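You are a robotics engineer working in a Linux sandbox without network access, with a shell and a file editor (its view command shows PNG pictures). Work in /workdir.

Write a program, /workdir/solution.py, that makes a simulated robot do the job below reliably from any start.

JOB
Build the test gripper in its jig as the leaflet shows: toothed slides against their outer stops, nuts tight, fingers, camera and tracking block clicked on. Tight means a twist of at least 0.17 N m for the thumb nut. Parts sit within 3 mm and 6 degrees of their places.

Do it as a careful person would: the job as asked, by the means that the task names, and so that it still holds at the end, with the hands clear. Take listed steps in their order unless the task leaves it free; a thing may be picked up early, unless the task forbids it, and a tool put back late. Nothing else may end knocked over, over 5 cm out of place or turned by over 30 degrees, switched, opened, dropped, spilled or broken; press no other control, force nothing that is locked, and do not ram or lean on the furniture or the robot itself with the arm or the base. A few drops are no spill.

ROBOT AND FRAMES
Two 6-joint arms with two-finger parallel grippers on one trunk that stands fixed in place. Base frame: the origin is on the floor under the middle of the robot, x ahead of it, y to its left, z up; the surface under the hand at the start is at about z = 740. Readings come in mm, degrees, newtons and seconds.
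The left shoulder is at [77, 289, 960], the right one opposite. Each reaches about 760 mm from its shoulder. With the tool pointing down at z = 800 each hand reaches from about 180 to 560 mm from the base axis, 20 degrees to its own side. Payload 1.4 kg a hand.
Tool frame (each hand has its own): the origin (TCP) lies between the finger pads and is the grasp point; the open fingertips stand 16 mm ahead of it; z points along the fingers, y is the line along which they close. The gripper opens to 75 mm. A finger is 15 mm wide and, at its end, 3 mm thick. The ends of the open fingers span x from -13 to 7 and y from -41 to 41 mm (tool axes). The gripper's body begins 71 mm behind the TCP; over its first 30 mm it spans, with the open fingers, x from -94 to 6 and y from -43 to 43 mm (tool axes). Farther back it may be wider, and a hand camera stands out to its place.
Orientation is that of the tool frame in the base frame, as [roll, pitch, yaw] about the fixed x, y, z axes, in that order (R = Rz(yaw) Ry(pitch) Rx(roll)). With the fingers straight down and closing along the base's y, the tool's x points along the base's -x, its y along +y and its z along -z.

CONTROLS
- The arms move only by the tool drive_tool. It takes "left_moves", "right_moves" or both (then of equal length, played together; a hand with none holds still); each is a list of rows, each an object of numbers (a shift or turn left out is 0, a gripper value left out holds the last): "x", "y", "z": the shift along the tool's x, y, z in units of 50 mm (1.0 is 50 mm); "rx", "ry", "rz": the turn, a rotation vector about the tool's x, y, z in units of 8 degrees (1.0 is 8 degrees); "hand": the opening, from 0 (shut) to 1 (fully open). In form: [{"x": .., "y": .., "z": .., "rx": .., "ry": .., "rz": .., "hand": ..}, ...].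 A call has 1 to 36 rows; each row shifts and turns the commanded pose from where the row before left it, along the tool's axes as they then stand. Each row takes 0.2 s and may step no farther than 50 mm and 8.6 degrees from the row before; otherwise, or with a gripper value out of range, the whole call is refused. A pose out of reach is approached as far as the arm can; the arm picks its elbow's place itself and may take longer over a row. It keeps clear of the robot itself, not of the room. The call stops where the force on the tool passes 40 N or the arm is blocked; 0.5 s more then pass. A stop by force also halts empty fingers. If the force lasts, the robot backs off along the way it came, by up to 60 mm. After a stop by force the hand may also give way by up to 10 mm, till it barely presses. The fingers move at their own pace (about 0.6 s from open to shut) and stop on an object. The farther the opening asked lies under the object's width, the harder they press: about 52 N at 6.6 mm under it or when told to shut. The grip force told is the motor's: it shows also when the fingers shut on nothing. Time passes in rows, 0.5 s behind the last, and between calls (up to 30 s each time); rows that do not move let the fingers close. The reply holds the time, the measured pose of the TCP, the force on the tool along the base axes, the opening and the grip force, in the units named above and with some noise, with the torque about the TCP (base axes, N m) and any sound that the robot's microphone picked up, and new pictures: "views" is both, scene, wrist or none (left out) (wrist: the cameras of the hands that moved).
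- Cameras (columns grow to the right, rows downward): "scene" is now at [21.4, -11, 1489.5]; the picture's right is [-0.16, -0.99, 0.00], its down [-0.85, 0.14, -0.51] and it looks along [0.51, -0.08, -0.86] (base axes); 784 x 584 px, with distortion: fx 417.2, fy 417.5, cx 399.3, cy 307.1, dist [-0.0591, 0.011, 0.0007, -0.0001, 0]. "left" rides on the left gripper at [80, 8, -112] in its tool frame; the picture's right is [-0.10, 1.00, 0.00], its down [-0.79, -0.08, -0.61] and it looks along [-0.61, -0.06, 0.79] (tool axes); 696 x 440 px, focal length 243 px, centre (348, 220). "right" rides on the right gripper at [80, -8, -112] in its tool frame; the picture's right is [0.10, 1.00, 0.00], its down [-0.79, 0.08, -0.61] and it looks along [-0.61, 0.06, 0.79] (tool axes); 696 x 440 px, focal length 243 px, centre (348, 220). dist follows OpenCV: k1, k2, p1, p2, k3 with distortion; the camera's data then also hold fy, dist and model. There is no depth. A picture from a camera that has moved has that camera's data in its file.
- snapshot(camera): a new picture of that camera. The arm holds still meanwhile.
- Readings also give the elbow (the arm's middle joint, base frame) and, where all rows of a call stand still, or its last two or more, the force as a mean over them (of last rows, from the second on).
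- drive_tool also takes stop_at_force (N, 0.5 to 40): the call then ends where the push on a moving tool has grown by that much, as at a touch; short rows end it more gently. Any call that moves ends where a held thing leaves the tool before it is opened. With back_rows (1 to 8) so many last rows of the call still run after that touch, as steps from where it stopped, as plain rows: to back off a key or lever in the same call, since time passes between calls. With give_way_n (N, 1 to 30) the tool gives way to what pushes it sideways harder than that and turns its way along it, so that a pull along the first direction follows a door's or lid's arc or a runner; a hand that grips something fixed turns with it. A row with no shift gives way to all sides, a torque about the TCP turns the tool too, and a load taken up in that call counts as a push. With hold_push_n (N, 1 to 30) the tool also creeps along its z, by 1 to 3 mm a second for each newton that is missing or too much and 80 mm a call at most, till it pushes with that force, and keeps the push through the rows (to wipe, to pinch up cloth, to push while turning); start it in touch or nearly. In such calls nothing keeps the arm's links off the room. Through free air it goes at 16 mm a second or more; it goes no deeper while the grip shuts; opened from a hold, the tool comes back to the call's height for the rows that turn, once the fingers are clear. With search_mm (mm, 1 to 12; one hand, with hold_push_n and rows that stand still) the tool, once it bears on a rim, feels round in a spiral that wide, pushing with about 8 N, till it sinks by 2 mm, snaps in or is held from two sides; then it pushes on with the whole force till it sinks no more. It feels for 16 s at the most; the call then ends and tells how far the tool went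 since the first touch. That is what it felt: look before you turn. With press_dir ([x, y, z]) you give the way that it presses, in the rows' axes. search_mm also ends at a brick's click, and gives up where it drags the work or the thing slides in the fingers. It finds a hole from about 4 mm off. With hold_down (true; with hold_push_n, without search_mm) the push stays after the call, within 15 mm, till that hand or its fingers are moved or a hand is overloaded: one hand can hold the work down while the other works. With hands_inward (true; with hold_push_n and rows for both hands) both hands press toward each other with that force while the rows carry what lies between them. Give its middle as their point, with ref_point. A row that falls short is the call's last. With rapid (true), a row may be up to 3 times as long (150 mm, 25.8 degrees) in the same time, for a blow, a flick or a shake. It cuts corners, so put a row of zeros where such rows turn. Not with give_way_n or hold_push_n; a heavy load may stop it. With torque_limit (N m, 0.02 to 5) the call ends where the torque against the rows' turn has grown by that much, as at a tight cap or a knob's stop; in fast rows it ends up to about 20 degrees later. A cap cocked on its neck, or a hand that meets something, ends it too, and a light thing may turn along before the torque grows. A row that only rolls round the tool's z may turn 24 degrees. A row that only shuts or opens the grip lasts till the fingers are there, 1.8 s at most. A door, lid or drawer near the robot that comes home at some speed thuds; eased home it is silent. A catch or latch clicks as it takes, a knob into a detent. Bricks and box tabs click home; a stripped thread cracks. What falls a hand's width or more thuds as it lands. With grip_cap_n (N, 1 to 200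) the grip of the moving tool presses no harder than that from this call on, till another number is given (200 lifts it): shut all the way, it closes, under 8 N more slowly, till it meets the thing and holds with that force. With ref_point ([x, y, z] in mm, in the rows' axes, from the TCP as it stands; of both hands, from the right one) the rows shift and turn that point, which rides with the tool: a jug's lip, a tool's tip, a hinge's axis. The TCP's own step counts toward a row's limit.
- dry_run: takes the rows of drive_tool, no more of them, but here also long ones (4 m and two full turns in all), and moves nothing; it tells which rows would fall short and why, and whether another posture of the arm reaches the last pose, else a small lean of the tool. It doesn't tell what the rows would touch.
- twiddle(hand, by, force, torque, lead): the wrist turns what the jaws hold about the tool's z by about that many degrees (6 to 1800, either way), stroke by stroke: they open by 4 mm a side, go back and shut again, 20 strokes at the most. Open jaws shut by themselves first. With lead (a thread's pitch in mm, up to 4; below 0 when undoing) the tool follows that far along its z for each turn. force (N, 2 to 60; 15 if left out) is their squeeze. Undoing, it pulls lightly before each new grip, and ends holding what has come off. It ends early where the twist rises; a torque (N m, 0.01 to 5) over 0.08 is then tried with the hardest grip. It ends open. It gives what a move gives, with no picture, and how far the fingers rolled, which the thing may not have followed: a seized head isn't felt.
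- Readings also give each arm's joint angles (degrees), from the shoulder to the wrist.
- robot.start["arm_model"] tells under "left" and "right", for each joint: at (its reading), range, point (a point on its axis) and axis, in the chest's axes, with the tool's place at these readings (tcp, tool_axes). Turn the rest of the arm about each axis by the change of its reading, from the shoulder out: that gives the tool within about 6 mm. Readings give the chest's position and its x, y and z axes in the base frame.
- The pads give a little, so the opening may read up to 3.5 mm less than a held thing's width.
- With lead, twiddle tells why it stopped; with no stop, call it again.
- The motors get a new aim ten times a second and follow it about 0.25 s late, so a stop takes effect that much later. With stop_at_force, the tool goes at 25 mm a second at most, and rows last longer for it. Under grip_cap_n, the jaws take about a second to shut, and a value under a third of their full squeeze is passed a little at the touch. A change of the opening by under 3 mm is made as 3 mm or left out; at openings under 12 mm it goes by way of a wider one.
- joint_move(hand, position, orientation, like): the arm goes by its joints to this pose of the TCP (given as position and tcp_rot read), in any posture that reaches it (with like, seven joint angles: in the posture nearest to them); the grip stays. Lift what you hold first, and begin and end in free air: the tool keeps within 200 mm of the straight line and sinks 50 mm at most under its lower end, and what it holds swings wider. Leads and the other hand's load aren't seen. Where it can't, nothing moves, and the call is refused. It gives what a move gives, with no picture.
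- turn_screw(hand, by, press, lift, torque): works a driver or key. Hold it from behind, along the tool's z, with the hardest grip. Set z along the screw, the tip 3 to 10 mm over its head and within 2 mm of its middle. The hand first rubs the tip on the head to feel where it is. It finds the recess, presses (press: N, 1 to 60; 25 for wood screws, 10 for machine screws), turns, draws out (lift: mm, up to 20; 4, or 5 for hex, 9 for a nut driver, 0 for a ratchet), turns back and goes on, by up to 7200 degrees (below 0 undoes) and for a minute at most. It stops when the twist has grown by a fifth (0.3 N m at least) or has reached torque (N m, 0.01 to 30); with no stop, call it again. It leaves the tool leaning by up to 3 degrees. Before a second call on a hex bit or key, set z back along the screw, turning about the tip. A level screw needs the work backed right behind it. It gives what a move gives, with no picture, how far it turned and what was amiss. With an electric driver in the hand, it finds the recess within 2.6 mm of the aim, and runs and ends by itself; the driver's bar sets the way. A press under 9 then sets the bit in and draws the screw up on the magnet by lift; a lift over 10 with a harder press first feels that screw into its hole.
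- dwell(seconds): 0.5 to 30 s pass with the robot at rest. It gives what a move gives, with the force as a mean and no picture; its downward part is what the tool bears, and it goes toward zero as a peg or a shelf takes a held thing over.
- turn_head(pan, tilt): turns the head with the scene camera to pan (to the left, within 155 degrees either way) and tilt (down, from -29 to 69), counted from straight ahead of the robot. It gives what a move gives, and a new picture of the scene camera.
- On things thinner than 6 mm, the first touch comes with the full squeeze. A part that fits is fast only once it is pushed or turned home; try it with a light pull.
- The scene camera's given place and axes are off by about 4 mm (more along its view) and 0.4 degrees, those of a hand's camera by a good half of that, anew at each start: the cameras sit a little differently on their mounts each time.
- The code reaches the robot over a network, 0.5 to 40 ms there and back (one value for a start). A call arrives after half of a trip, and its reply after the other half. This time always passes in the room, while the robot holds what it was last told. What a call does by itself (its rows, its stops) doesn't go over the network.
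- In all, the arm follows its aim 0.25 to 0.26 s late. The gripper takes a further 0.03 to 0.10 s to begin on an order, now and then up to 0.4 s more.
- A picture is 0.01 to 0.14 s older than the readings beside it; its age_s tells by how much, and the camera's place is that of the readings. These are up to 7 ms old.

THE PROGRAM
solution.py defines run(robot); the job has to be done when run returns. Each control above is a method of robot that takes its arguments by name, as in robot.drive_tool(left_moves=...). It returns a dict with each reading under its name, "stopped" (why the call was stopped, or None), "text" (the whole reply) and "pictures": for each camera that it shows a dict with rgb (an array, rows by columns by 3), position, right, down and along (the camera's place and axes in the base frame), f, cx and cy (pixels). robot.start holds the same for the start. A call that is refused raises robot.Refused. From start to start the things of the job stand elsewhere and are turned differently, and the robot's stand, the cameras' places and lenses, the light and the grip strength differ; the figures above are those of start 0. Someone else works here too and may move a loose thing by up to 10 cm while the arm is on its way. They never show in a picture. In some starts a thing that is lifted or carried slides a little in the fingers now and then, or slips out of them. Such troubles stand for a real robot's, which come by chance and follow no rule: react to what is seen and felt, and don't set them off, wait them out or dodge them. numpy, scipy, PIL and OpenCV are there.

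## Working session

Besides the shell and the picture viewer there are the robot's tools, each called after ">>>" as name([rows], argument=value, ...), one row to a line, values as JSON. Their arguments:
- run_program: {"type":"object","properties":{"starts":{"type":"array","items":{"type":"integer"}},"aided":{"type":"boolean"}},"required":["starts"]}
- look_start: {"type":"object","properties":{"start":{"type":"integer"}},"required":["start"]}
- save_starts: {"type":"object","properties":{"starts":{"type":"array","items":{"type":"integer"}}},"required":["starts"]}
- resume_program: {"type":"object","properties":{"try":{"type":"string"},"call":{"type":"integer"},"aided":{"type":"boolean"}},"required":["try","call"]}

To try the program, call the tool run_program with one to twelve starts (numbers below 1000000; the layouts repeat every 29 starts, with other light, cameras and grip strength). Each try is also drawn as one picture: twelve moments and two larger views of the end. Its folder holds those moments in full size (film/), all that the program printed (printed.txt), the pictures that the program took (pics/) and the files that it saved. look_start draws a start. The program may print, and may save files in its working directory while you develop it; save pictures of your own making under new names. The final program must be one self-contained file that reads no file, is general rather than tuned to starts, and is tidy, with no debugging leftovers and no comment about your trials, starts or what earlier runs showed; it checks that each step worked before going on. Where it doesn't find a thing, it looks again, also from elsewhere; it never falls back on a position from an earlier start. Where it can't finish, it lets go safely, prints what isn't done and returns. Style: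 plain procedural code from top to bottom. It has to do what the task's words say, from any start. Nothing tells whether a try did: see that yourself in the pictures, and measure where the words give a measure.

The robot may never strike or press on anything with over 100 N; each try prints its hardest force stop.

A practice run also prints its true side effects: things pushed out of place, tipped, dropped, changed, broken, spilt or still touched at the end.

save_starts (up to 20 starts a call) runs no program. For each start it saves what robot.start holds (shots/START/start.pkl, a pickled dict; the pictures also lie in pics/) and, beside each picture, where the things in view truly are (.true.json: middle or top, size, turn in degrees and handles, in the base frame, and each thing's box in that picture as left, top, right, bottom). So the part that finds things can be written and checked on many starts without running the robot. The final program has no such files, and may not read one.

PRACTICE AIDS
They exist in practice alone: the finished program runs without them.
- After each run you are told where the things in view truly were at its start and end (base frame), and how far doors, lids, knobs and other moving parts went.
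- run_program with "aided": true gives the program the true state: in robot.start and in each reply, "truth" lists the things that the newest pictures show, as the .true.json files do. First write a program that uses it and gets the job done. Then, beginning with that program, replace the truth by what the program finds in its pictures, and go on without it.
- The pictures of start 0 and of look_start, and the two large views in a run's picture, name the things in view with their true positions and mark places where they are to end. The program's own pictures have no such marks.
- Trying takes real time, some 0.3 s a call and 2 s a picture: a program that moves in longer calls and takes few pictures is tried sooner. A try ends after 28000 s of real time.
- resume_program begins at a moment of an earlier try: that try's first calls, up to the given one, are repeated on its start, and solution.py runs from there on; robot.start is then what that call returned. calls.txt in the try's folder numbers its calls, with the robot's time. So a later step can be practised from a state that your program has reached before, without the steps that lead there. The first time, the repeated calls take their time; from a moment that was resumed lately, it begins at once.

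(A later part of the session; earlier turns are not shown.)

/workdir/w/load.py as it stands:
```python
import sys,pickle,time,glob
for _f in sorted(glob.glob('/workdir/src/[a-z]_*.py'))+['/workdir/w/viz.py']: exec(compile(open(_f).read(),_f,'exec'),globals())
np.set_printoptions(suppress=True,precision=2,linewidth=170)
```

```bash
cd /workdir && cat build.sh && ./build.sh x/full.py && wc -l solution.py && cat x/full.py
```

```text
#!/bin/bash
# usage: build.sh [experiment.py]  -> solution.py (dev build when an experiment is given, else the clean final file)
cd /workdir
if [ -n "$1" ]; then cat src/[a-z]_*.py src/zz_dev.py "$1" > solution.py
else cat src/[a-z]_*.py | grep -v -E '^\s*(say\(|DEV\[|checkpoint\(|report\(\))|# DEV$' > solution.py; python3 w/lint.py solution.py; fi
python3 -m py_compile solution.py && wc -l solution.py
2953 solution.py
2953 solution.py
_run=run
def run(robot):
    try: _run(robot)
    except Exception: say(traceback.format_exc())
    say('END')
```

```bash
cd /workdir && python3 w/v.py 68_127 tip 30 1036 1042 1047 1052 1437 1442; ls runs | tail -5; df -h . | tail -1
```

```text
064_start125
065_start126
066_start127
067_start127
068_start127
/dev/vda        252G   17G   65G  21% /
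```

View /workdir/w/a.png

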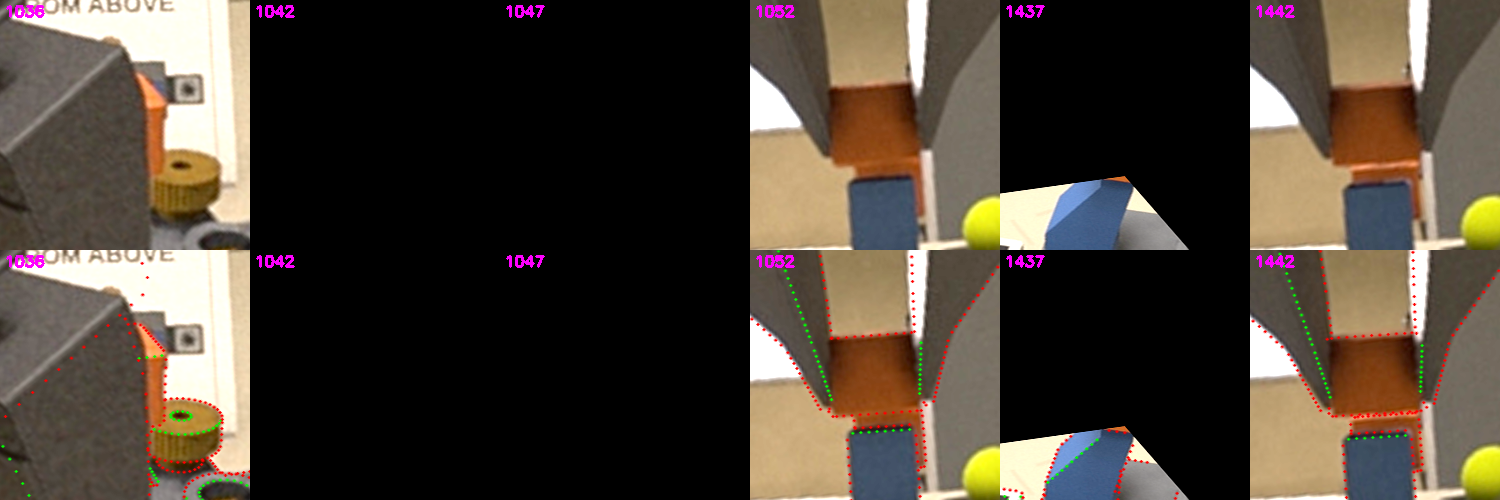

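```bash
cd /workdir && grep -n -i -E "tip" runs/068_start127/out.txt | tail -60 | cut -c1-220; grep -n "^def " src/m_job.py src/k_work.py src/i_look.py
```

```text
411:[1342 t2978 r1529]   look left deck80 cove51 fing63 bloc66 tip56 tip53 nut69 
413:[1344 t2982 r1537]   look left deck74 cove46 fing64 fing61 bloc77 tip50 tip52 nut76 
415:[1346 t2984 r1541]   look left deck74 cove49 fing77 fing90 bloc80 tip63 tip60 nut74 
417:[1348 t2987 r1544]   look left deck80 cove51 fing85 fing88 bloc66 tip67 tip59 nut74 
419:[1350 t2988 r1546]   look left deck82 cove51 fing85 bloc65 tip65 tip60 nut69 
421:[1352 t2992 r1556]   look left deck75 cove48 fing85 fing?26 bloc81 tip65 tip61 nut59 [5.17, 5.01] 
423:[1354 t2994 r1560]   look left deck77 cove49 fing81 fing60 tip59 tip60 nut70 
425:[1356 t2997 r1563]   look left deck69 cove56 fing86 bloc?22 tip72 nut74 [3.9, 3.79] 
427:[1358 t2998 r1565]   look left deck82 cove53 bloc57 tip64 nut75 
429:[1360 t3002 r1574]   look left deck80 cove53 bloc64 tip59 tip68 nut67 
431:[1362 t3004 r1578]   look left deck70 cove51 fing85 fing71 bloc48 tip63 tip60 nut74 
433:[1364 t3005 r1581]   look left bloc68 fing?36 tip?30 deck79 cove49 nut74 fing74 tip48 [4.57, 4.58] 
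435:[1366 t3009 r1589]   look left deck80 cove54 bloc68 tip67 tip60 nut75 
437:[1368 t3012 r1593]   look left deck74 cove55 fing87 bloc46 tip74 nut75 
439:[1370 t3013 r1595]   look left deck76 cove52 bloc58 tip69 nut74 
441:[1372 t3016 r1603]   look left deck77 cove52 bloc66 tip63 nut74 
443:[1374 t3019 r1608]   look left bloc80 fing80 tip76 deck75 cove46 nut77 fing90 tip70 [5.85, 5.93] 
445:[1376 t3020 r1611]   look left deck84 cove66 fing?35 fing26 bloc88 tip?38 tip49 nut73 [4.86, 4.58] 
447:[1378 t3024 r1622]   look left bloc85 fing47 tip?33 deck82 cove60 nut74 fing77 tip52 [5.07, 5.12] 
449:[1380 t3027 r1626]   look left deck74 cove58 fing81 tip72 tip61 nut71 
451:[1382 t3028 r1628]   look left deck77 cove56 bloc67 tip60 nut68 
453:[1384 t3032 r1637]   look left deck72 cove48 fing79 bloc91 tip45 tip63 nut75 
455:[1386 t3034 r1641]   look left deck78 cove53 fing86 fing77 bloc68 tip66 tip61 nut71 
457:[1388 t3036 r1643]   look left deck69 cove52 fing82 fing84 bloc61 tip58 tip61 nut75 
459:[1390 t3038 r1646]   look left deck80 cove62 fing?34 fing75 bloc71 tip?33 tip53 nut75 [4.83, 4.83] 
461:[1392 t3042 r1655]   look left deck76 cove52 fing70 fing47 bloc75 tip62 tip57 nut68 
463:[1394 t3044 r1659]   look left deck70 cove62 fing81 tip73 tip64 nut70 
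465:[1396 t3046 r1662]   look left deck76 cove59 fing86 bloc42 tip73 nut71 
467:[1398 t3048 r1664]   look left deck76 cove58 bloc66 tip71 nut75 
469:[1400 t3051 r1672]   look left deck78 cove57 bloc56 tip72 tip70 nut75 
471:[1402 t3054 r1676]   look left deck76 cove53 fing81 bloc55 tip71 nut77 
473:[1404 t3055 r1678]   look left deck80 cove58 bloc60 tip69 nut70 
475:[1406 t3058 r1688]   look left deck81 cove62 bloc56 tip65 nut74 
477:[1408 t3061 r1691]   look left deck77 cove56 fing87 tip70 tip59 nut75 
479:[1410 t3062 r1694]   look left bloc74 fing?29 tip?37 deck81 cove53 nut75 fing71 tip56 [4.7, 4.77] 
481:[1412 t3066 r1703]   look left deck78 cove56 fing75 bloc69 tip?45 tip54 nut79 [4.74, 4.56] 
484:[1412 t3066 r1703] PRINT Trouble: the right fingertip does not go in.
485:[1416 t3077 r1712]   look left tip59 tip60 fing70 bloc75 cove70 deck76 fing?32 hous47 jig70 nut73 [6.22, 6.33] 
486:[1420 t3084 r1716]   look left hous49 jig72 deck74 cove66 fing76 bloc76 tip67 tip63 nut75 
488:[1424 t3094 r1721]   look left hous54 jig69 deck69 cove63 fing72 came74 bloc84 tip78 nut74 nut77 
489:[1424 t3094 r1722]   recognise [376.   0. 750.] 510 [4] -> ('tip', array([ 1., -0.,  0.])) 0.8
491:[1429 t3105 r1729]   look right hous56 jig61 rack67 deck65 cove68 fing77 fing73 came74 bloc63 tip80 nut78 nut74 
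494:[1429 t3105 r1730] right fingertip plan right seat cost 95.3 w 22 40 40 grip [ 0.  0. 10.] tcp [12.87 -0.   15.7 ] lean 60 q [ 15.  38.  94.  19.  32. -61.]
495:[1432 t3116 r1734]   look right hous46 jig72 deck75 cove61 fing68 bloc69 tip70 nut72 
496:[1434 t3119 r1736]   look right tip69 nut67 fing74 cove65 deck77 hous?45 bloc58 jig71 [5.11, 5.24] 
499:[1437 t3123 r1739]   look right nut76 fing63 tip58 cove56 deck75 hous47 bloc69 jig70 [5.09, 5.13] 
501:[1440 t3131 r1744]   look right hous75 jig59 deck71 cove70 fing74 came65 tip50 tip63 nut56 nut77 
502:[1442 t3133 r1747]   look right hous78 jig68 deck70 cove70 fing77 came66 tip57 tip69 nut65 nut75 
504:[1444 t3134 r1749]   look right hous73 jig66 deck68 cove74 fing65 came60 tip61 nut55 nut69 
506:[1446 t3138 r1758]   look right hous56 jig52 deck67 cove71 fing72 came64 tip72 nut51 nut71 
508:[1448 t3139 r1761]   look right hous51 jig47 deck64 cove70 fing73 came71 tip76 nut52 nut68 
510:[1451 t3142 r1764]   look right hous71 jig57 deck70 cove69 fing80 came63 tip56 tip78 nut59 nut75 
512:[1451 t3142 r1764] DONE right fingertip
513:[1454 t3152 r1768]   look left tip89 fing77 tip84 fing78 cove71 deck89 bloc70 hous68 nut75 jig?36 [7.27, 7.35] 
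516:[1457 t3159 r1771]   look left hous55 jig51 deck72 cove72 fing68 bloc88 tip81 tip86 nut79 nut77 
517:[1459 t3163 r1773]   look left hous59 jig50 deck69 cove67 fing71 bloc82 tip78 tip82 nut73 nut74 
519:[1461 t3167 r1775]   look left hous61 jig52 deck70 cove67 fing74 bloc81 tip79 tip83 nut76 nut74 
521:[1466 t3176 r1787]   look left hous52 jig49 deck68 cove65 fing56 bloc79 tip72 tip82 nut79 nut77 
522:[1468 t3180 r1789]   look left hous76 jig66 rack65 deck73 cove71 fing63 fing64 came70 bloc73 tip84 tip80 nut77 nut69 
524:[1471 t3190 r1792]   look right tip81 fing67 tip84 fing82 cove67 came69 deck80 hous63 nut78 jig?32 rack68 [7.66, 7.71] 
src/m_job.py:10:def back_off(hand):
src/m_job.py:24:def put_aside(thing):
src/m_job.py:42:def clear_hands():
src/m_job.py:53:def keep_trying(action, *arguments):
src/m_job.py:66:def survey(attempt):
src/m_job.py:78:def is_at_seat(thing, step):
src/m_job.py:82:def loose_parts(step):
src/m_job.py:88:def search_seat(step, attempt):
src/m_job.py:107:def find_parts(step, attempt):
src/m_job.py:132:def plan_fetch(thing, step, shunned):
src/m_job.py:144:def draw_nearer(step):
src/m_job.py:158:def fetch(step, shunned):
src/m_job.py:183:def is_seated(thing, step, height=2.2):
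src/m_job.py:190:def do_step(attempt, step, shunned):
src/m_job.py:211:def draw_out(attempt, hand):
src/m_job.py:241:def run(robot):
src/k_work.py:9:def run_up(hand, near, goal, opening):
src/k_work.py:21:def note_lag(hand, share=0.6):
src/k_work.py:26:def line_up(hand, near, goal, opening=None):
src/k_work.py:35:def close_in(hand, near, goal):
src/k_work.py:42:def go_straight(hand, goal, pace=NEAR):
src/k_work.py:46:def tool_for(thing, T):
src/k_work.py:51:def face(thing, hand, near, goal, opening):
src/k_work.py:64:def note_handling(thing):
src/k_work.py:69:def reach_for(thing, plan):
src/k_work.py:87:def grip(thing, plan):
src/k_work.py:114:def check_hold(thing):
src/k_work.py:128:def is_on_work(thing):
src/k_work.py:133:def pull_lightly(thing, plan):
src/k_work.py:145:def pick(thing, plan, shunned):
src/k_work.py:160:def let_go(hand, opening, falls=0.0):
src/k_work.py:173:def set_down(thing, T, opening):
src/k_work.py:186:def rake(thing, hand, tool, way):
src/k_work.py:209:def seat_of(step, turn=np.eye(4)):
src/k_work.py:213:def miss_of(thing, step):
src/k_work.py:219:def loaded(hand, q, point, force, torque=(0, 0, 0)):
src/k_work.py:226:def note_touch():
src/k_work.py:234:def press(thing, q, force, wiggle=0.0):
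src/k_work.py:246:def has_snapped(step):
src/k_work.py:250:def enter(thing, step, turn, peck):
src/k_work.py:279:def push_home(thing, step, turn, height):
src/k_work.py:298:def lowest_hold(thing, step, turn, opening):
src/k_work.py:308:def build_on(thing, step):
src/k_work.py:320:def put_in(thing, step, plan):
src/k_work.py:347:def snap_on(thing, step, plan):
src/i_look.py:9:def snapshot(camera):
src/i_look.py:13:def play_of(thing):
src/i_look.py:22:def measure(view, thing):
src/i_look.py:46:def look(camera):
src/i_look.py:76:def go_and_look(hand, target, cost, distances=(130, 165, 200, 240, 290)):
src/i_look.py:106:def sight_cost(azimuth, slope, distance=150):
src/i_look.py:112:def hand_for(point):
src/i_look.py:116:def bearing(hand, point):
src/i_look.py:120:def find_workplace():
src/i_look.py:145:def measure_mount(view):
src/i_look.py:155:def calibrate(hand):
src/i_look.py:173:def note_clutter(view):
src/i_look.py:185:def identify(view, places):
src/i_look.py:204:def examine(place, attempt, slope=62):
src/i_look.py:211:def take_stock(patience=2):
src/i_look.py:230:def find_fallen(kind, attempt):
src/i_look.py:256:def find_card():
src/i_look.py:268:def find_slide(side, attempt):
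src/i_look.py:275:def find_bore(pinion):
```

>>> run_program(starts=[133,134,135,136,137,138,139,140,141,142,143,144])

```text
start 133: the program ran to its end; ended at 2064 s after 1119 calls; force stops 0; side effects: none; picture: runs/069_start133/film.png
truly, at the start (base frame, mm): servo motor middle [349.0, 367.0, 766.0], turned 45.0 degrees; driver card middle [565.0, -214.0, 762.0], turned -90.0 degrees; guide deck middle [369.0, 119.0, 752.0], turned -77.0 degrees; brass pinion middle [397.0, 235.0, 749.0], turned -133.0 degrees; toothed slide middle [371.0, -127.0, 753.0], turned 56.0 degrees; toothed slide middle [301.0, -265.0, 753.0], turned -94.0 degrees; slotted cover middle [630.0, -2.0, 748.0], turned -74.0 degrees; rubber fingertip middle [355.0, -268.0, 749.0], turned -97.0 degrees; rubber fingertip middle [636.0, -432.0, 749.0], turned -49.0 degrees; thumb nut middle [277.0, -37.0, 748.0], turned -28.0 degrees; gripper finger middle [612.0, -119.0, 748.0], turned 180.0 degrees; thumb nut middle [391.0, -5.0, 748.0], turned -94.0 degrees; gripper finger middle [609.0, -283.0, 751.0], turned -41.0 degrees; wrist camera middle [437.0, -302.0, 752.0], turned -33.0 degrees; tracking block middle [480.0, 176.0, 752.0], turned 78.0 degrees; gripper housing middle [495.0, -20.0, 779.0], turned -90.0 degrees
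truly, at the end (base frame, mm): guide deck middle [494.0, -20.0, 786.0], turned -90.0 degrees; brass pinion middle [495.0, -21.0, 800.0], turned -90.0 degrees; toothed slide middle [503.0, -4.0, 804.0], turned 90.0 degrees; slotted cover middle [494.0, -20.0, 807.0], turned -90.0 degrees; rubber fingertip middle [495.0, 8.0, 853.0], turned -91.0 degrees; rubber fingertip middle [495.0, -50.0, 853.0], turned 88.0 degrees; thumb nut middle [533.0, -20.0, 812.0], turned 175.0 degrees; gripper finger middle [494.0, -57.0, 832.0], turned -91.0 degrees; thumb nut middle [457.0, -20.0, 812.0], turned -152.0 degrees; gripper finger middle [495.0, 15.0, 832.0], turned 90.0 degrees; wrist camera middle [495.0, -90.0, 789.0], turned -90.0 degrees; tracking block middle [495.0, 50.0, 786.0], turned -90.0 degrees; tennis ball middle [498.0, 357.0, 777.0], turned -124.0 degrees; small grey dish middle [498.0, 357.0, 750.0], turned -124.0 degrees

start 134: the program ran to its end; ended at 1581 s after 847 calls; force stops 0; side effects: none; picture: runs/069_start134/film.png
truly, at the start (base frame, mm): servo motor middle [594.0, 61.0, 766.0], turned -121.0 degrees; driver card middle [565.0, -214.0, 762.0], turned -90.0 degrees; guide deck middle [468.0, 205.0, 752.0], turned 120.0 degrees; brass pinion middle [317.0, 179.0, 749.0], turned -45.0 degrees; toothed slide middle [350.0, -155.0, 753.0], turned 126.0 degrees; toothed slide middle [377.0, -435.0, 753.0], turned 15.0 degrees; slotted cover middle [621.0, 282.0, 748.0], turned -93.0 degrees; rubber fingertip middle [332.0, -27.0, 749.0], turned -159.0 degrees; rubber fingertip middle [412.0, -294.0, 749.0], turned 30.0 degrees; thumb nut middle [411.0, -101.0, 748.0], turned 174.0 degrees; gripper finger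 middle [508.0, -353.0, 748.0], turned 25.0 degrees; thumb nut middle [381.0, 5.0, 748.0], turned 11.0 degrees; gripper finger middle [591.0, -419.0, 748.0], turned -89.0 degrees; wrist camera middle [400.0, -248.0, 752.0], turned -170.0 degrees; tracking block middle [604.0, 137.0, 752.0], turned 9.0 degrees; tennis ball middle [362.0, 372.0, 777.0], turned -84.0 degrees
truly, at the end (base frame, mm): guide deck middle [495.0, -20.0, 786.0], turned 89.0 degrees; brass pinion middle [495.0, -20.0, 800.0], turned -91.0 degrees; toothed slide middle [503.0, -4.0, 804.0], turned 89.0 degrees; slotted cover middle [495.0, -20.0, 807.0], turned -91.0 degrees; rubber fingertip middle [495.0, 8.0, 853.0], turned -91.0 degrees; rubber fingertip middle [494.0, -49.0, 853.0], turned 89.0 degrees; thumb nut middle [533.0, -21.0, 812.0], turned 126.0 degrees; gripper finger middle [495.0, 15.0, 832.0], turned 89.0 degrees; thumb nut middle [457.0, -20.0, 812.0], turned 125.0 degrees; gripper finger middle [494.0, -56.0, 832.0], turned -91.0 degrees; wrist camera middle [494.0, -90.0, 789.0], turned -91.0 degrees; tracking block middle [495.0, 50.0, 786.0], turned -91.0 degrees; tennis ball middle [362.0, 372.0, 777.0], turned -84.0 degrees; small grey dish middle [362.0, 372.0, 750.0], turned -84.0 degrees

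start 135: the program ran to its end; ended at 1574 s after 873 calls; force stops 0; side effects: none; picture: runs/069_start135/film.png
truly, at the start (base frame, mm): servo motor middle [369.0, 214.0, 766.0], turned -54.0 degrees; driver card middle [615.0, -214.0, 762.0], turned -90.0 degrees; guide deck middle [517.0, 165.0, 752.0], turned -85.0 degrees; brass pinion middle [393.0, 95.0, 749.0], turned 55.0 degrees; toothed slide middle [369.0, -182.0, 753.0], turned -71.0 degrees; toothed slide middle [481.0, -334.0, 753.0], turned 66.0 degrees; slotted cover middle [677.0, 190.0, 748.0], turned -56.0 degrees; rubber fingertip middle [657.0, -72.0, 749.0], turned -48.0 degrees; rubber fingertip middle [686.0, -155.0, 749.0], turned -32.0 degrees; thumb nut middle [406.0, 6.0, 748.0], turned -90.0 degrees; gripper finger middle [449.0, -249.0, 748.0], turned -146.0 degrees; thumb nut middle [433.0, -75.0, 748.0], turned -86.0 degrees; gripper finger middle [590.0, -399.0, 748.0], turned 92.0 degrees; wrist camera middle [363.0, -388.0, 752.0], turned -147.0 degrees; tracking block middle [341.0, 127.0, 752.0], turned 110.0 degrees; gripper housing middle [545.0, -20.0, 779.0], turned -90.0 degrees
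truly, at the end (base frame, mm): guide deck middle [544.0, -21.0, 786.0], turned -90.0 degrees; brass pinion middle [545.0, -21.0, 800.0], turned 2.0 degrees; toothed slide middle [552.0, -3.0, 804.0], turned 90.0 degrees; slotted cover middle [545.0, -21.0, 807.0], turned -90.0 degrees; rubber fingertip middle [545.0, 9.0, 853.0], turned -91.0 degrees; rubber fingertip middle [545.0, -50.0, 853.0], turned -91.0 degrees; thumb nut middle [583.0, -21.0, 812.0], turned 173.0 degrees; gripper finger middle [545.0, 16.0, 832.0], turned 90.0 degrees; thumb nut middle [507.0, -21.0, 812.0], turned -118.0 degrees; gripper finger middle [545.0, -57.0, 832.0], turned -90.0 degrees; wrist camera middle [545.0, -91.0, 789.0], turned -90.0 degrees; tracking block middle [545.0, 49.0, 786.0], turned -90.0 degrees; tennis ball middle [482.0, 418.0, 777.0], turned -87.0 degrees; small grey dish middle [482.0, 418.0, 750.0], turned -87.0 degrees

start 136: the program ran to its end; ended at 1660 s after 901 calls; force stops 0; side effects: none; picture: runs/069_start136/film.png
truly, at the start (base frame, mm): servo motor middle [545.0, 145.0, 766.0], turned 141.0 degrees; driver card middle [565.0, -214.0, 762.0], turned -90.0 degrees; guide deck middle [441.0, 165.0, 752.0], turned -85.0 degrees; brass pinion middle [387.0, -4.0, 749.0], turned -80.0 degrees; toothed slide middle [333.0, -168.0, 753.0], turned 27.0 degrees; toothed slide middle [385.0, -322.0, 753.0], turned -71.0 degrees; slotted cover middle [537.0, 331.0, 748.0], turned 115.0 degrees; rubber fingertip middle [469.0, -333.0, 749.0], turned 5.0 degrees; rubber fingertip middle [598.0, -152.0, 749.0], turned 120.0 degrees; thumb nut middle [367.0, 41.0, 748.0], turned -93.0 degrees; gripper finger middle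 [702.0, -254.0, 748.0], turned -176.0 degrees; thumb nut middle [330.0, -49.0, 748.0], turned 128.0 degrees; gripper finger middle [662.0, -280.0, 748.0], turned 179.0 degrees; wrist camera middle [451.0, -281.0, 752.0], turned 62.0 degrees; tracking block middle [413.0, 78.0, 752.0], turned -163.0 degrees; tennis ball middle [402.0, 413.0, 777.0], turned -98.0 degrees
truly, at the end (base frame, mm): guide deck middle [494.0, -20.0, 786.0], turned -89.0 degrees; brass pinion middle [495.0, -20.0, 800.0], turned -92.0 degrees; toothed slide middle [502.0, -4.0, 804.0], turned 91.0 degrees; slotted cover middle [494.0, -20.0, 807.0], turned 90.0 degrees; rubber fingertip middle [494.0, 8.0, 853.0], turned 91.0 degrees; rubber fingertip middle [495.0, -49.0, 853.0], turned 90.0 degrees; thumb nut middle [533.0, -20.0, 812.0], turned -135.0 degrees; gripper finger middle [495.0, -56.0, 832.0], turned -90.0 degrees; thumb nut middle [457.0, -21.0, 812.0], turned 118.0 degrees; gripper finger middle [494.0, 15.0, 832.0], turned 90.0 degrees; wrist camera middle [495.0, -90.0, 789.0], turned -90.0 degrees; tracking block middle [494.0, 50.0, 786.0], turned -91.0 degrees; tennis ball middle [402.0, 413.0, 777.0], turned -98.0 degrees; small grey dish middle [402.0, 413.0, 750.0], turned -98.0 degrees

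start 137: the program ran to its end; ended at 1761 s after 973 calls; force stops 0; side effects: none; picture: runs/069_start137/film.png
truly, at the start (base frame, mm): servo motor middle [471.0, 215.0, 766.0], turned -71.0 degrees; driver card middle [565.0, -214.0, 762.0], turned -90.0 degrees; guide deck middle [371.0, 157.0, 752.0], turned -116.0 degrees; brass pinion middle [327.0, 296.0, 749.0], turned -88.0 degrees; toothed slide middle [394.0, -165.0, 753.0], turned 85.0 degrees; toothed slide middle [405.0, -403.0, 753.0], turned 3.0 degrees; slotted cover middle [650.0, 13.0, 748.0], turned -34.0 degrees; rubber fingertip middle [300.0, -33.0, 749.0], turned 20.0 degrees; rubber fingertip middle [581.0, -412.0, 749.0], turned -44.0 degrees; thumb nut middle [405.0, 62.0, 748.0], turned -86.0 degrees; gripper finger middle [520.0, -301.0, 748.0], turned -164.0 degrees; thumb nut middle [300.0, -176.0, 748.0], turned 72.0 degrees; gripper finger middle [652.0, -407.0, 748.0], turned 56.0 degrees; wrist camera middle [379.0, -293.0, 752.0], turned 3.0 degrees; tracking block middle [373.0, 266.0, 752.0], turned -80.0 degrees; tennis ball middle [384.0, 392.0, 777.0], turned -70.0 degrees
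truly, at the end (base frame, mm): guide deck middle [494.0, -21.0, 786.0], turned -90.0 degrees; brass pinion middle [495.0, -21.0, 800.0], turned -180.0 degrees; toothed slide middle [503.0, -4.0, 804.0], turned 90.0 degrees; slotted cover middle [494.0, -21.0, 807.0], turned -90.0 degrees; rubber fingertip middle [495.0, 8.0, 853.0], turned 89.0 degrees; rubber fingertip middle [494.0, -50.0, 853.0], turned -90.0 degrees; thumb nut middle [533.0, -21.0, 812.0], turned -170.0 degrees; gripper finger middle [495.0, 15.0, 832.0], turned 88.0 degrees; thumb nut middle [457.0, -21.0, 812.0], turned 122.0 degrees; gripper finger middle [494.0, -57.0, 832.0], turned -90.0 degrees; wrist camera middle [495.0, -91.0, 789.0], turned -90.0 degrees; tracking block middle [495.0, 49.0, 786.0], turned -91.0 degrees; tennis ball middle [384.0, 392.0, 777.0], turned -70.0 degrees; small grey dish middle [384.0, 392.0, 750.0], turned -70.0 degrees

start 138: the program ran to its end; ended at 1619 s after 880 calls; force stops 0; side effects: none; picture: runs/069_start138/film.png
truly, at the start (base frame, mm): servo motor middle [358.0, 255.0, 766.0], turned -113.0 degrees; driver card middle [565.0, -214.0, 762.0], turned -90.0 degrees; guide deck middle [479.0, 158.0, 752.0], turned -114.0 degrees; brass pinion middle [309.0, 147.0, 749.0], turned 60.0 degrees; toothed slide middle [344.0, -92.0, 753.0], turned 154.0 degrees; toothed slide middle [329.0, -285.0, 753.0], turned 107.0 degrees; slotted cover middle [647.0, 173.0, 748.0], turned -84.0 degrees; rubber fingertip middle [411.0, -300.0, 749.0], turned -95.0 degrees; rubber fingertip middle [376.0, -206.0, 749.0], turned -152.0 degrees; thumb nut middle [397.0, 2.0, 748.0], turned -166.0 degrees; gripper finger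 middle [543.0, -251.0, 753.0], turned 135.0 degrees; thumb nut middle [301.0, 67.0, 748.0], turned -38.0 degrees; gripper finger middle [659.0, -356.0, 748.0], turned -80.0 degrees; wrist camera middle [447.0, -353.0, 752.0], turned -64.0 degrees; tracking block middle [618.0, 262.0, 752.0], turned 154.0 degrees; gripper housing middle [495.0, -20.0, 779.0], turned -90.0 degrees
truly, at the end (base frame, mm): guide deck middle [495.0, -20.0, 786.0], turned -91.0 degrees; brass pinion middle [495.0, -20.0, 800.0], turned -1.0 degrees; toothed slide middle [503.0, -3.0, 804.0], turned 89.0 degrees; slotted cover middle [495.0, -20.0, 807.0], turned -91.0 degrees; rubber fingertip middle [494.0, -49.0, 853.0], turned -91.0 degrees; rubber fingertip middle [495.0, 9.0, 853.0], turned -91.0 degrees; thumb nut middle [457.0, -20.0, 812.0], turned 133.0 degrees; gripper finger middle [495.0, 16.0, 832.0], turned 89.0 degrees; thumb nut middle [533.0, -21.0, 812.0], turned 143.0 degrees; gripper finger middle [494.0, -56.0, 832.0], turned -90.0 degrees; wrist camera middle [494.0, -90.0, 789.0], turned -91.0 degrees; tracking block middle [496.0, 50.0, 786.0], turned -90.0 degrees; tennis ball middle [462.0, 400.0, 777.0], turned -83.0 degrees; small grey dish middle [462.0, 400.0, 750.0], turned -83.0 degrees

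start 139: the program ran to its end; ended at 1752 s after 928 calls; force stops 0; side effects: none; picture: runs/069_start139/film.png
truly, at the start (base frame, mm): servo motor middle [673.0, 206.0, 766.0], turned 153.0 degrees; driver card middle [565.0, -264.0, 762.0], turned -90.0 degrees; guide deck middle [447.0, 136.0, 752.0], turned -19.0 degrees; brass pinion middle [329.0, 74.0, 749.0], turned -110.0 degrees; toothed slide middle [332.0, -98.0, 753.0], turned -77.0 degrees; toothed slide middle [475.0, -406.0, 753.0], turned 31.0 degrees; slotted cover middle [638.0, 34.0, 748.0], turned 106.0 degrees; rubber fingertip middle [368.0, -422.0, 749.0], turned 57.0 degrees; rubber fingertip middle [596.0, -182.0, 749.0], turned 55.0 degrees; thumb nut middle [408.0, -28.0, 748.0], turned 146.0 degrees; gripper finger middle [629.0, -330.0, 748.0], turned 159.0 degrees; thumb nut middle [508.0, -207.0, 748.0], turned 127.0 degrees; gripper finger middle [509.0, -484.0, 748.0], turned -166.0 degrees; wrist camera middle [464.0, -294.0, 752.0], turned -67.0 degrees; tracking block middle [523.0, 254.0, 752.0], turned 180.0 degrees; tennis ball middle [372.0, 352.0, 777.0], turned -50.0 degrees
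truly, at the end (base frame, mm): guide deck middle [494.0, -70.0, 786.0], turned -90.0 degrees; brass pinion middle [494.0, -70.0, 800.0], turned -92.0 degrees; toothed slide middle [502.0, -53.0, 804.0], turned 90.0 degrees; slotted cover middle [494.0, -70.0, 807.0], turned 90.0 degrees; rubber fingertip middle [494.0, -41.0, 853.0], turned 89.0 degrees; rubber fingertip middle [494.0, -98.0, 853.0], turned 90.0 degrees; thumb nut middle [457.0, -70.0, 812.0], turned 108.0 degrees; gripper finger middle [494.0, -105.0, 832.0], turned -90.0 degrees; thumb nut middle [533.0, -70.0, 812.0], turned 134.0 degrees; gripper finger middle [494.0, -34.0, 832.0], turned 89.0 degrees; wrist camera middle [495.0, -140.0, 789.0], turned -91.0 degrees; tracking block middle [495.0, 0.0, 786.0], turned -91.0 degrees; tennis ball middle [372.0, 352.0, 777.0], turned -50.0 degrees; small grey dish middle [372.0, 352.0, 750.0], turned -50.0 degrees

start 140: the program ran to its end; ended at 1589 s after 862 calls; force stops 0; side effects: none; picture: runs/069_start140/film.png
truly, at the start (base frame, mm): servo motor middle [326.0, 250.0, 766.0], turned 17.0 degrees; driver card middle [565.0, -164.0, 762.0], turned -90.0 degrees; guide deck middle [655.0, -30.0, 752.0], turned 29.0 degrees; brass pinion middle [481.0, 300.0, 749.0], turned 48.0 degrees; toothed slide middle [382.0, -171.0, 753.0], turned 41.0 degrees; toothed slide middle [423.0, -257.0, 753.0], turned -115.0 degrees; slotted cover middle [649.0, 242.0, 748.0], turned 162.0 degrees; rubber fingertip middle [517.0, -98.0, 749.0], turned 119.0 degrees; rubber fingertip middle [667.0, -144.0, 749.0], turned -141.0 degrees; thumb nut middle [404.0, 72.0, 748.0], turned -32.0 degrees; gripper finger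 middle [617.0, -202.0, 749.0], turned 56.0 degrees; thumb nut middle [291.0, 30.0, 748.0], turned -24.0 degrees; gripper finger middle [600.0, -247.0, 752.0], turned -52.0 degrees; wrist camera middle [456.0, -147.0, 752.0], turned 5.0 degrees; tracking block middle [433.0, 352.0, 752.0], turned -17.0 degrees; gripper housing middle [495.0, 30.0, 779.0], turned -90.0 degrees
truly, at the end (base frame, mm): guide deck middle [494.0, 29.0, 786.0], turned 90.0 degrees; slotted cover middle [494.0, 29.0, 807.0], turned 90.0 degrees; rubber fingertip middle [495.0, 58.0, 853.0], turned 90.0 degrees; rubber fingertip middle [494.0, 0.0, 853.0], turned -91.0 degrees; thumb nut middle [533.0, 29.0, 812.0], turned 170.0 degrees; gripper finger middle [494.0, -7.0, 832.0], turned -90.0 degrees; thumb nut middle [457.0, 29.0, 812.0], turned -138.0 degrees; gripper finger middle [495.0, 65.0, 832.0], turned 90.0 degrees; wrist camera middle [495.0, -41.0, 789.0], turned -90.0 degrees; tracking block middle [495.0, 99.0, 786.0], turned -90.0 degrees; tennis ball middle [522.0, 473.0, 777.0], turned -66.0 degrees; small grey dish middle [522.0, 473.0, 750.0], turned -66.0 degrees

start 141: the program ran to its end; ended at 2089 s after 1131 calls; force stops 0; side effects: none; picture: runs/069_start141/film.png
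truly, at the start (base frame, mm): servo motor middle [544.0, 228.0, 766.0], turned -154.0 degrees; driver card middle [665.0, -264.0, 762.0], turned -90.0 degrees; guide deck middle [445.0, 82.0, 752.0], turned -29.0 degrees; brass pinion middle [473.0, 239.0, 749.0], turned 48.0 degrees; toothed slide middle [546.0, -246.0, 753.0], turned 22.0 degrees; toothed slide middle [487.0, -446.0, 753.0], turned -35.0 degrees; slotted cover middle [714.0, 235.0, 748.0], turned 96.0 degrees; rubber fingertip middle [475.0, -216.0, 749.0], turned 73.0 degrees; rubber fingertip middle [595.0, -378.0, 749.0], turned -162.0 degrees; thumb nut middle [485.0, -164.0, 748.0], turned -85.0 degrees; gripper finger middle [732.0, -208.0, 748.0], turned 112.0 degrees; thumb nut middle [412.0, -109.0, 748.0], turned 54.0 degrees; gripper finger middle [562.0, -452.0, 748.0], turned 32.0 degrees; wrist camera middle [584.0, -305.0, 752.0], turned -136.0 degrees; tracking block middle [721.0, -85.0, 752.0], turned -126.0 degrees; tennis ball middle [490.0, 371.0, 777.0], turned -109.0 degrees
truly, at the end (base frame, mm): guide deck middle [595.0, -71.0, 786.0], turned -90.0 degrees; brass pinion middle [595.0, -71.0, 800.0], turned 2.0 degrees; toothed slide middle [603.0, -54.0, 804.0], turned 90.0 degrees; slotted cover middle [595.0, -71.0, 807.0], turned 90.0 degrees; rubber fingertip middle [596.0, -42.0, 853.0], turned 89.0 degrees; rubber fingertip middle [596.0, -100.0, 853.0], turned -91.0 degrees; thumb nut middle [633.0, -71.0, 812.0], turned -81.0 degrees; gripper finger middle [595.0, -107.0, 832.0], turned -91.0 degrees; thumb nut middle [557.0, -71.0, 812.0], turned 63.0 degrees; gripper finger middle [595.0, -35.0, 832.0], turned 89.0 degrees; wrist camera middle [595.0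, -141.0, 789.0], turned 89.0 degrees; tracking block middle [595.0, -1.0, 786.0], turned -90.0 degrees; tennis ball middle [490.0, 371.0, 777.0], turned -109.0 degrees; small grey dish middle [490.0, 371.0, 750.0], turned -109.0 degrees

start 142: the program ran to its end; ended at 1722 s after 962 calls; force stops 1, the hardest at 40 N; side effects: none; picture: runs/069_start142/film.png
truly, at the start (base frame, mm): servo motor middle [383.0, 120.0, 766.0], turned 122.0 degrees; driver card middle [565.0, -114.0, 762.0], turned -90.0 degrees; guide deck middle [323.0, 413.0, 752.0], turned -169.0 degrees; brass pinion middle [561.0, 349.0, 749.0], turned -141.0 degrees; toothed slide middle [360.0, -16.0, 753.0], turned -166.0 degrees; toothed slide middle [331.0, -236.0, 753.0], turned 99.0 degrees; slotted cover middle [514.0, 261.0, 748.0], turned 86.0 degrees; rubber fingertip middle [589.0, 139.0, 749.0], turned 96.0 degrees; rubber fingertip middle [649.0, 130.0, 749.0], turned 180.0 degrees; thumb nut middle [424.0, 266.0, 748.0], turned -148.0 degrees; gripper finger middle [584.0, -155.0, 753.0], turned -59.0 degrees; thumb nut middle [323.0, 59.0, 748.0], turned -27.0 degrees; gripper finger middle [584.0, -192.0, 753.0], turned 161.0 degrees; wrist camera middle [351.0, -142.0, 752.0], turned 55.0 degrees; tracking block middle [321.0, 310.0, 752.0], turned -29.0 degrees; tennis ball middle [457.0, 526.0, 777.0], turned -84.0 degrees
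truly, at the end (base frame, mm): guide deck middle [495.0, 79.0, 786.0], turned 90.0 degrees; slotted cover middle [495.0, 79.0, 807.0], turned -90.0 degrees; rubber fingertip middle [495.0, 108.0, 853.0], turned 90.0 degrees; rubber fingertip middle [494.0, 50.0, 853.0], turned -90.0 degrees; thumb nut middle [457.0, 79.0, 812.0], turned 102.0 degrees; gripper finger middle [495.0, 43.0, 832.0], turned -90.0 degrees; thumb nut middle [533.0, 79.0, 812.0], turned 175.0 degrees; gripper finger middle [495.0, 115.0, 832.0], turned 90.0 degrees; wrist camera middle [495.0, 9.0, 789.0], turned -89.0 degrees; tracking block middle [495.0, 149.0, 786.0], turned -91.0 degrees; tennis ball middle [457.0, 526.0, 777.0], turned -84.0 degrees; small grey dish middle [457.0, 526.0, 750.0], turned -84.0 degrees

start 143: the program ran to its end; ended at 1490 s after 766 calls; force stops 0; side effects: none; picture: runs/069_start143/film.png
truly, at the start (base frame, mm): servo motor middle [621.0, 109.0, 766.0], turned -130.0 degrees; driver card middle [515.0, -64.0, 762.0], turned -90.0 degrees; guide deck middle [281.0, 403.0, 752.0], turned 53.0 degrees; brass pinion middle [517.0, 267.0, 749.0], turned -161.0 degrees; toothed slide middle [264.0, 7.0, 753.0], turned 37.0 degrees; toothed slide middle [304.0, -116.0, 753.0], turned -21.0 degrees; slotted cover middle [475.0, 378.0, 748.0], turned 75.0 degrees; rubber fingertip middle [454.0, 283.0, 749.0], turned 131.0 degrees; rubber fingertip middle [369.0, 31.0, 749.0], turned -140.0 degrees; thumb nut middle [338.0, 85.0, 748.0], turned 113.0 degrees; gripper finger middle [417.0, -104.0, 748.0], turned 165.0 degrees; thumb nut middle [354.0, -15.0, 748.0], turned -85.0 degrees; gripper finger middle [547.0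, -276.0, 748.0], turned -139.0 degrees; wrist camera middle [392.0, -243.0, 752.0], turned 56.0 degrees; tracking block middle [381.0, 285.0, 752.0], turned 113.0 degrees; gripper housing middle [445.0, 130.0, 779.0], turned -90.0 degrees
truly, at the end (base frame, mm): guide deck middle [445.0, 130.0, 786.0], turned 90.0 degrees; brass pinion middle [445.0, 130.0, 800.0], turned -179.0 degrees; toothed slide middle [453.0, 148.0, 804.0], turned 90.0 degrees; toothed slide middle [437.0, 113.0, 804.0], turned -90.0 degrees; slotted cover middle [445.0, 130.0, 807.0], turned -90.0 degrees; rubber fingertip middle [445.0, 101.0, 853.0], turned 91.0 degrees; rubber fingertip middle [445.0, 160.0, 853.0], turned -90.0 degrees; thumb nut middle [407.0, 130.0, 812.0], turned 15.0 degrees; gripper finger middle [445.0, 94.0, 832.0], turned -89.0 degrees; thumb nut middle [483.0, 130.0, 812.0], turned -107.0 degrees; gripper finger middle [445.0, 167.0, 832.0], turned 90.0 degrees; wrist camera middle [445.0, 60.0, 789.0], turned -90.0 degrees; tracking block middle [445.0, 200.0, 786.0], turned -90.0 degrees; tennis ball middle [523.0, 558.0, 777.0], turned -63.0 degrees; small grey dish middle [523.0, 558.0, 750.0], turned -63.0 degrees

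start 144: the program ran to its end; ended at 1693 s after 919 calls; force stops 0; side effects: none; picture: runs/069_start144/film.png
truly, at the start (base frame, mm): servo motor middle [438.0, 299.0, 766.0], turned -167.0 degrees; driver card middle [565.0, -214.0, 762.0], turned -90.0 degrees; guide deck middle [456.0, 192.0, 752.0], turned -170.0 degrees; brass pinion middle [334.0, 55.0, 749.0], turned -19.0 degrees; toothed slide middle [486.0, -203.0, 753.0], turned 94.0 degrees; toothed slide middle [387.0, -197.0, 753.0], turned -157.0 degrees; slotted cover middle [635.0, 221.0, 748.0], turned 58.0 degrees; rubber fingertip middle [382.0, -127.0, 749.0], turned 65.0 degrees; rubber fingertip middle [606.0, 19.0, 749.0], turned 99.0 degrees; thumb nut middle [404.0, -18.0, 748.0], turned 17.0 degrees; gripper finger middle [643.0, -144.0, 748.0], turned 1.0 degrees; thumb nut middle [321.0, -174.0, 748.0], turned 119.0 degrees; gripper finger middle [543.0, -346.0, 753.0], turned -67.0 degrees; wrist camera middle [397.0, -341.0, 752.0], turned 72.0 degrees; tracking block middle [672.0, 13.0, 752.0], turned 15.0 degrees; tennis ball middle [438.0, 432.0, 777.0], turned -77.0 degrees
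truly, at the end (base frame, mm): guide deck middle [494.0, -20.0, 786.0], turned 90.0 degrees; brass pinion middle [495.0, -20.0, 800.0], turned -91.0 degrees; toothed slide middle [502.0, -3.0, 804.0], turned 90.0 degrees; toothed slide middle [486.0, -37.0, 804.0], turned -90.0 degrees; slotted cover middle [495.0, -20.0, 807.0], turned 90.0 degrees; rubber fingertip middle [494.0, 8.0, 853.0], turned 88.0 degrees; rubber fingertip middle [494.0, -50.0, 853.0], turned 90.0 degrees; thumb nut middle [457.0, -20.0, 812.0], turned -40.0 degrees; gripper finger middle [494.0, 16.0, 832.0], turned 88.0 degrees; thumb nut middle [533.0, -20.0, 812.0], turned -61.0 degrees; gripper finger middle [494.0, -56.0, 832.0], turned -90.0 degrees; wrist camera middle [495.0, -90.0, 789.0], turned -90.0 degrees; tracking block middle [495.0, 50.0, 786.0], turned -90.0 degrees; tennis ball middle [438.0, 432.0, 777.0], turned -77.0 degrees; small grey dish middle [438.0, 432.0, 750.0], turned -77.0 degrees
```

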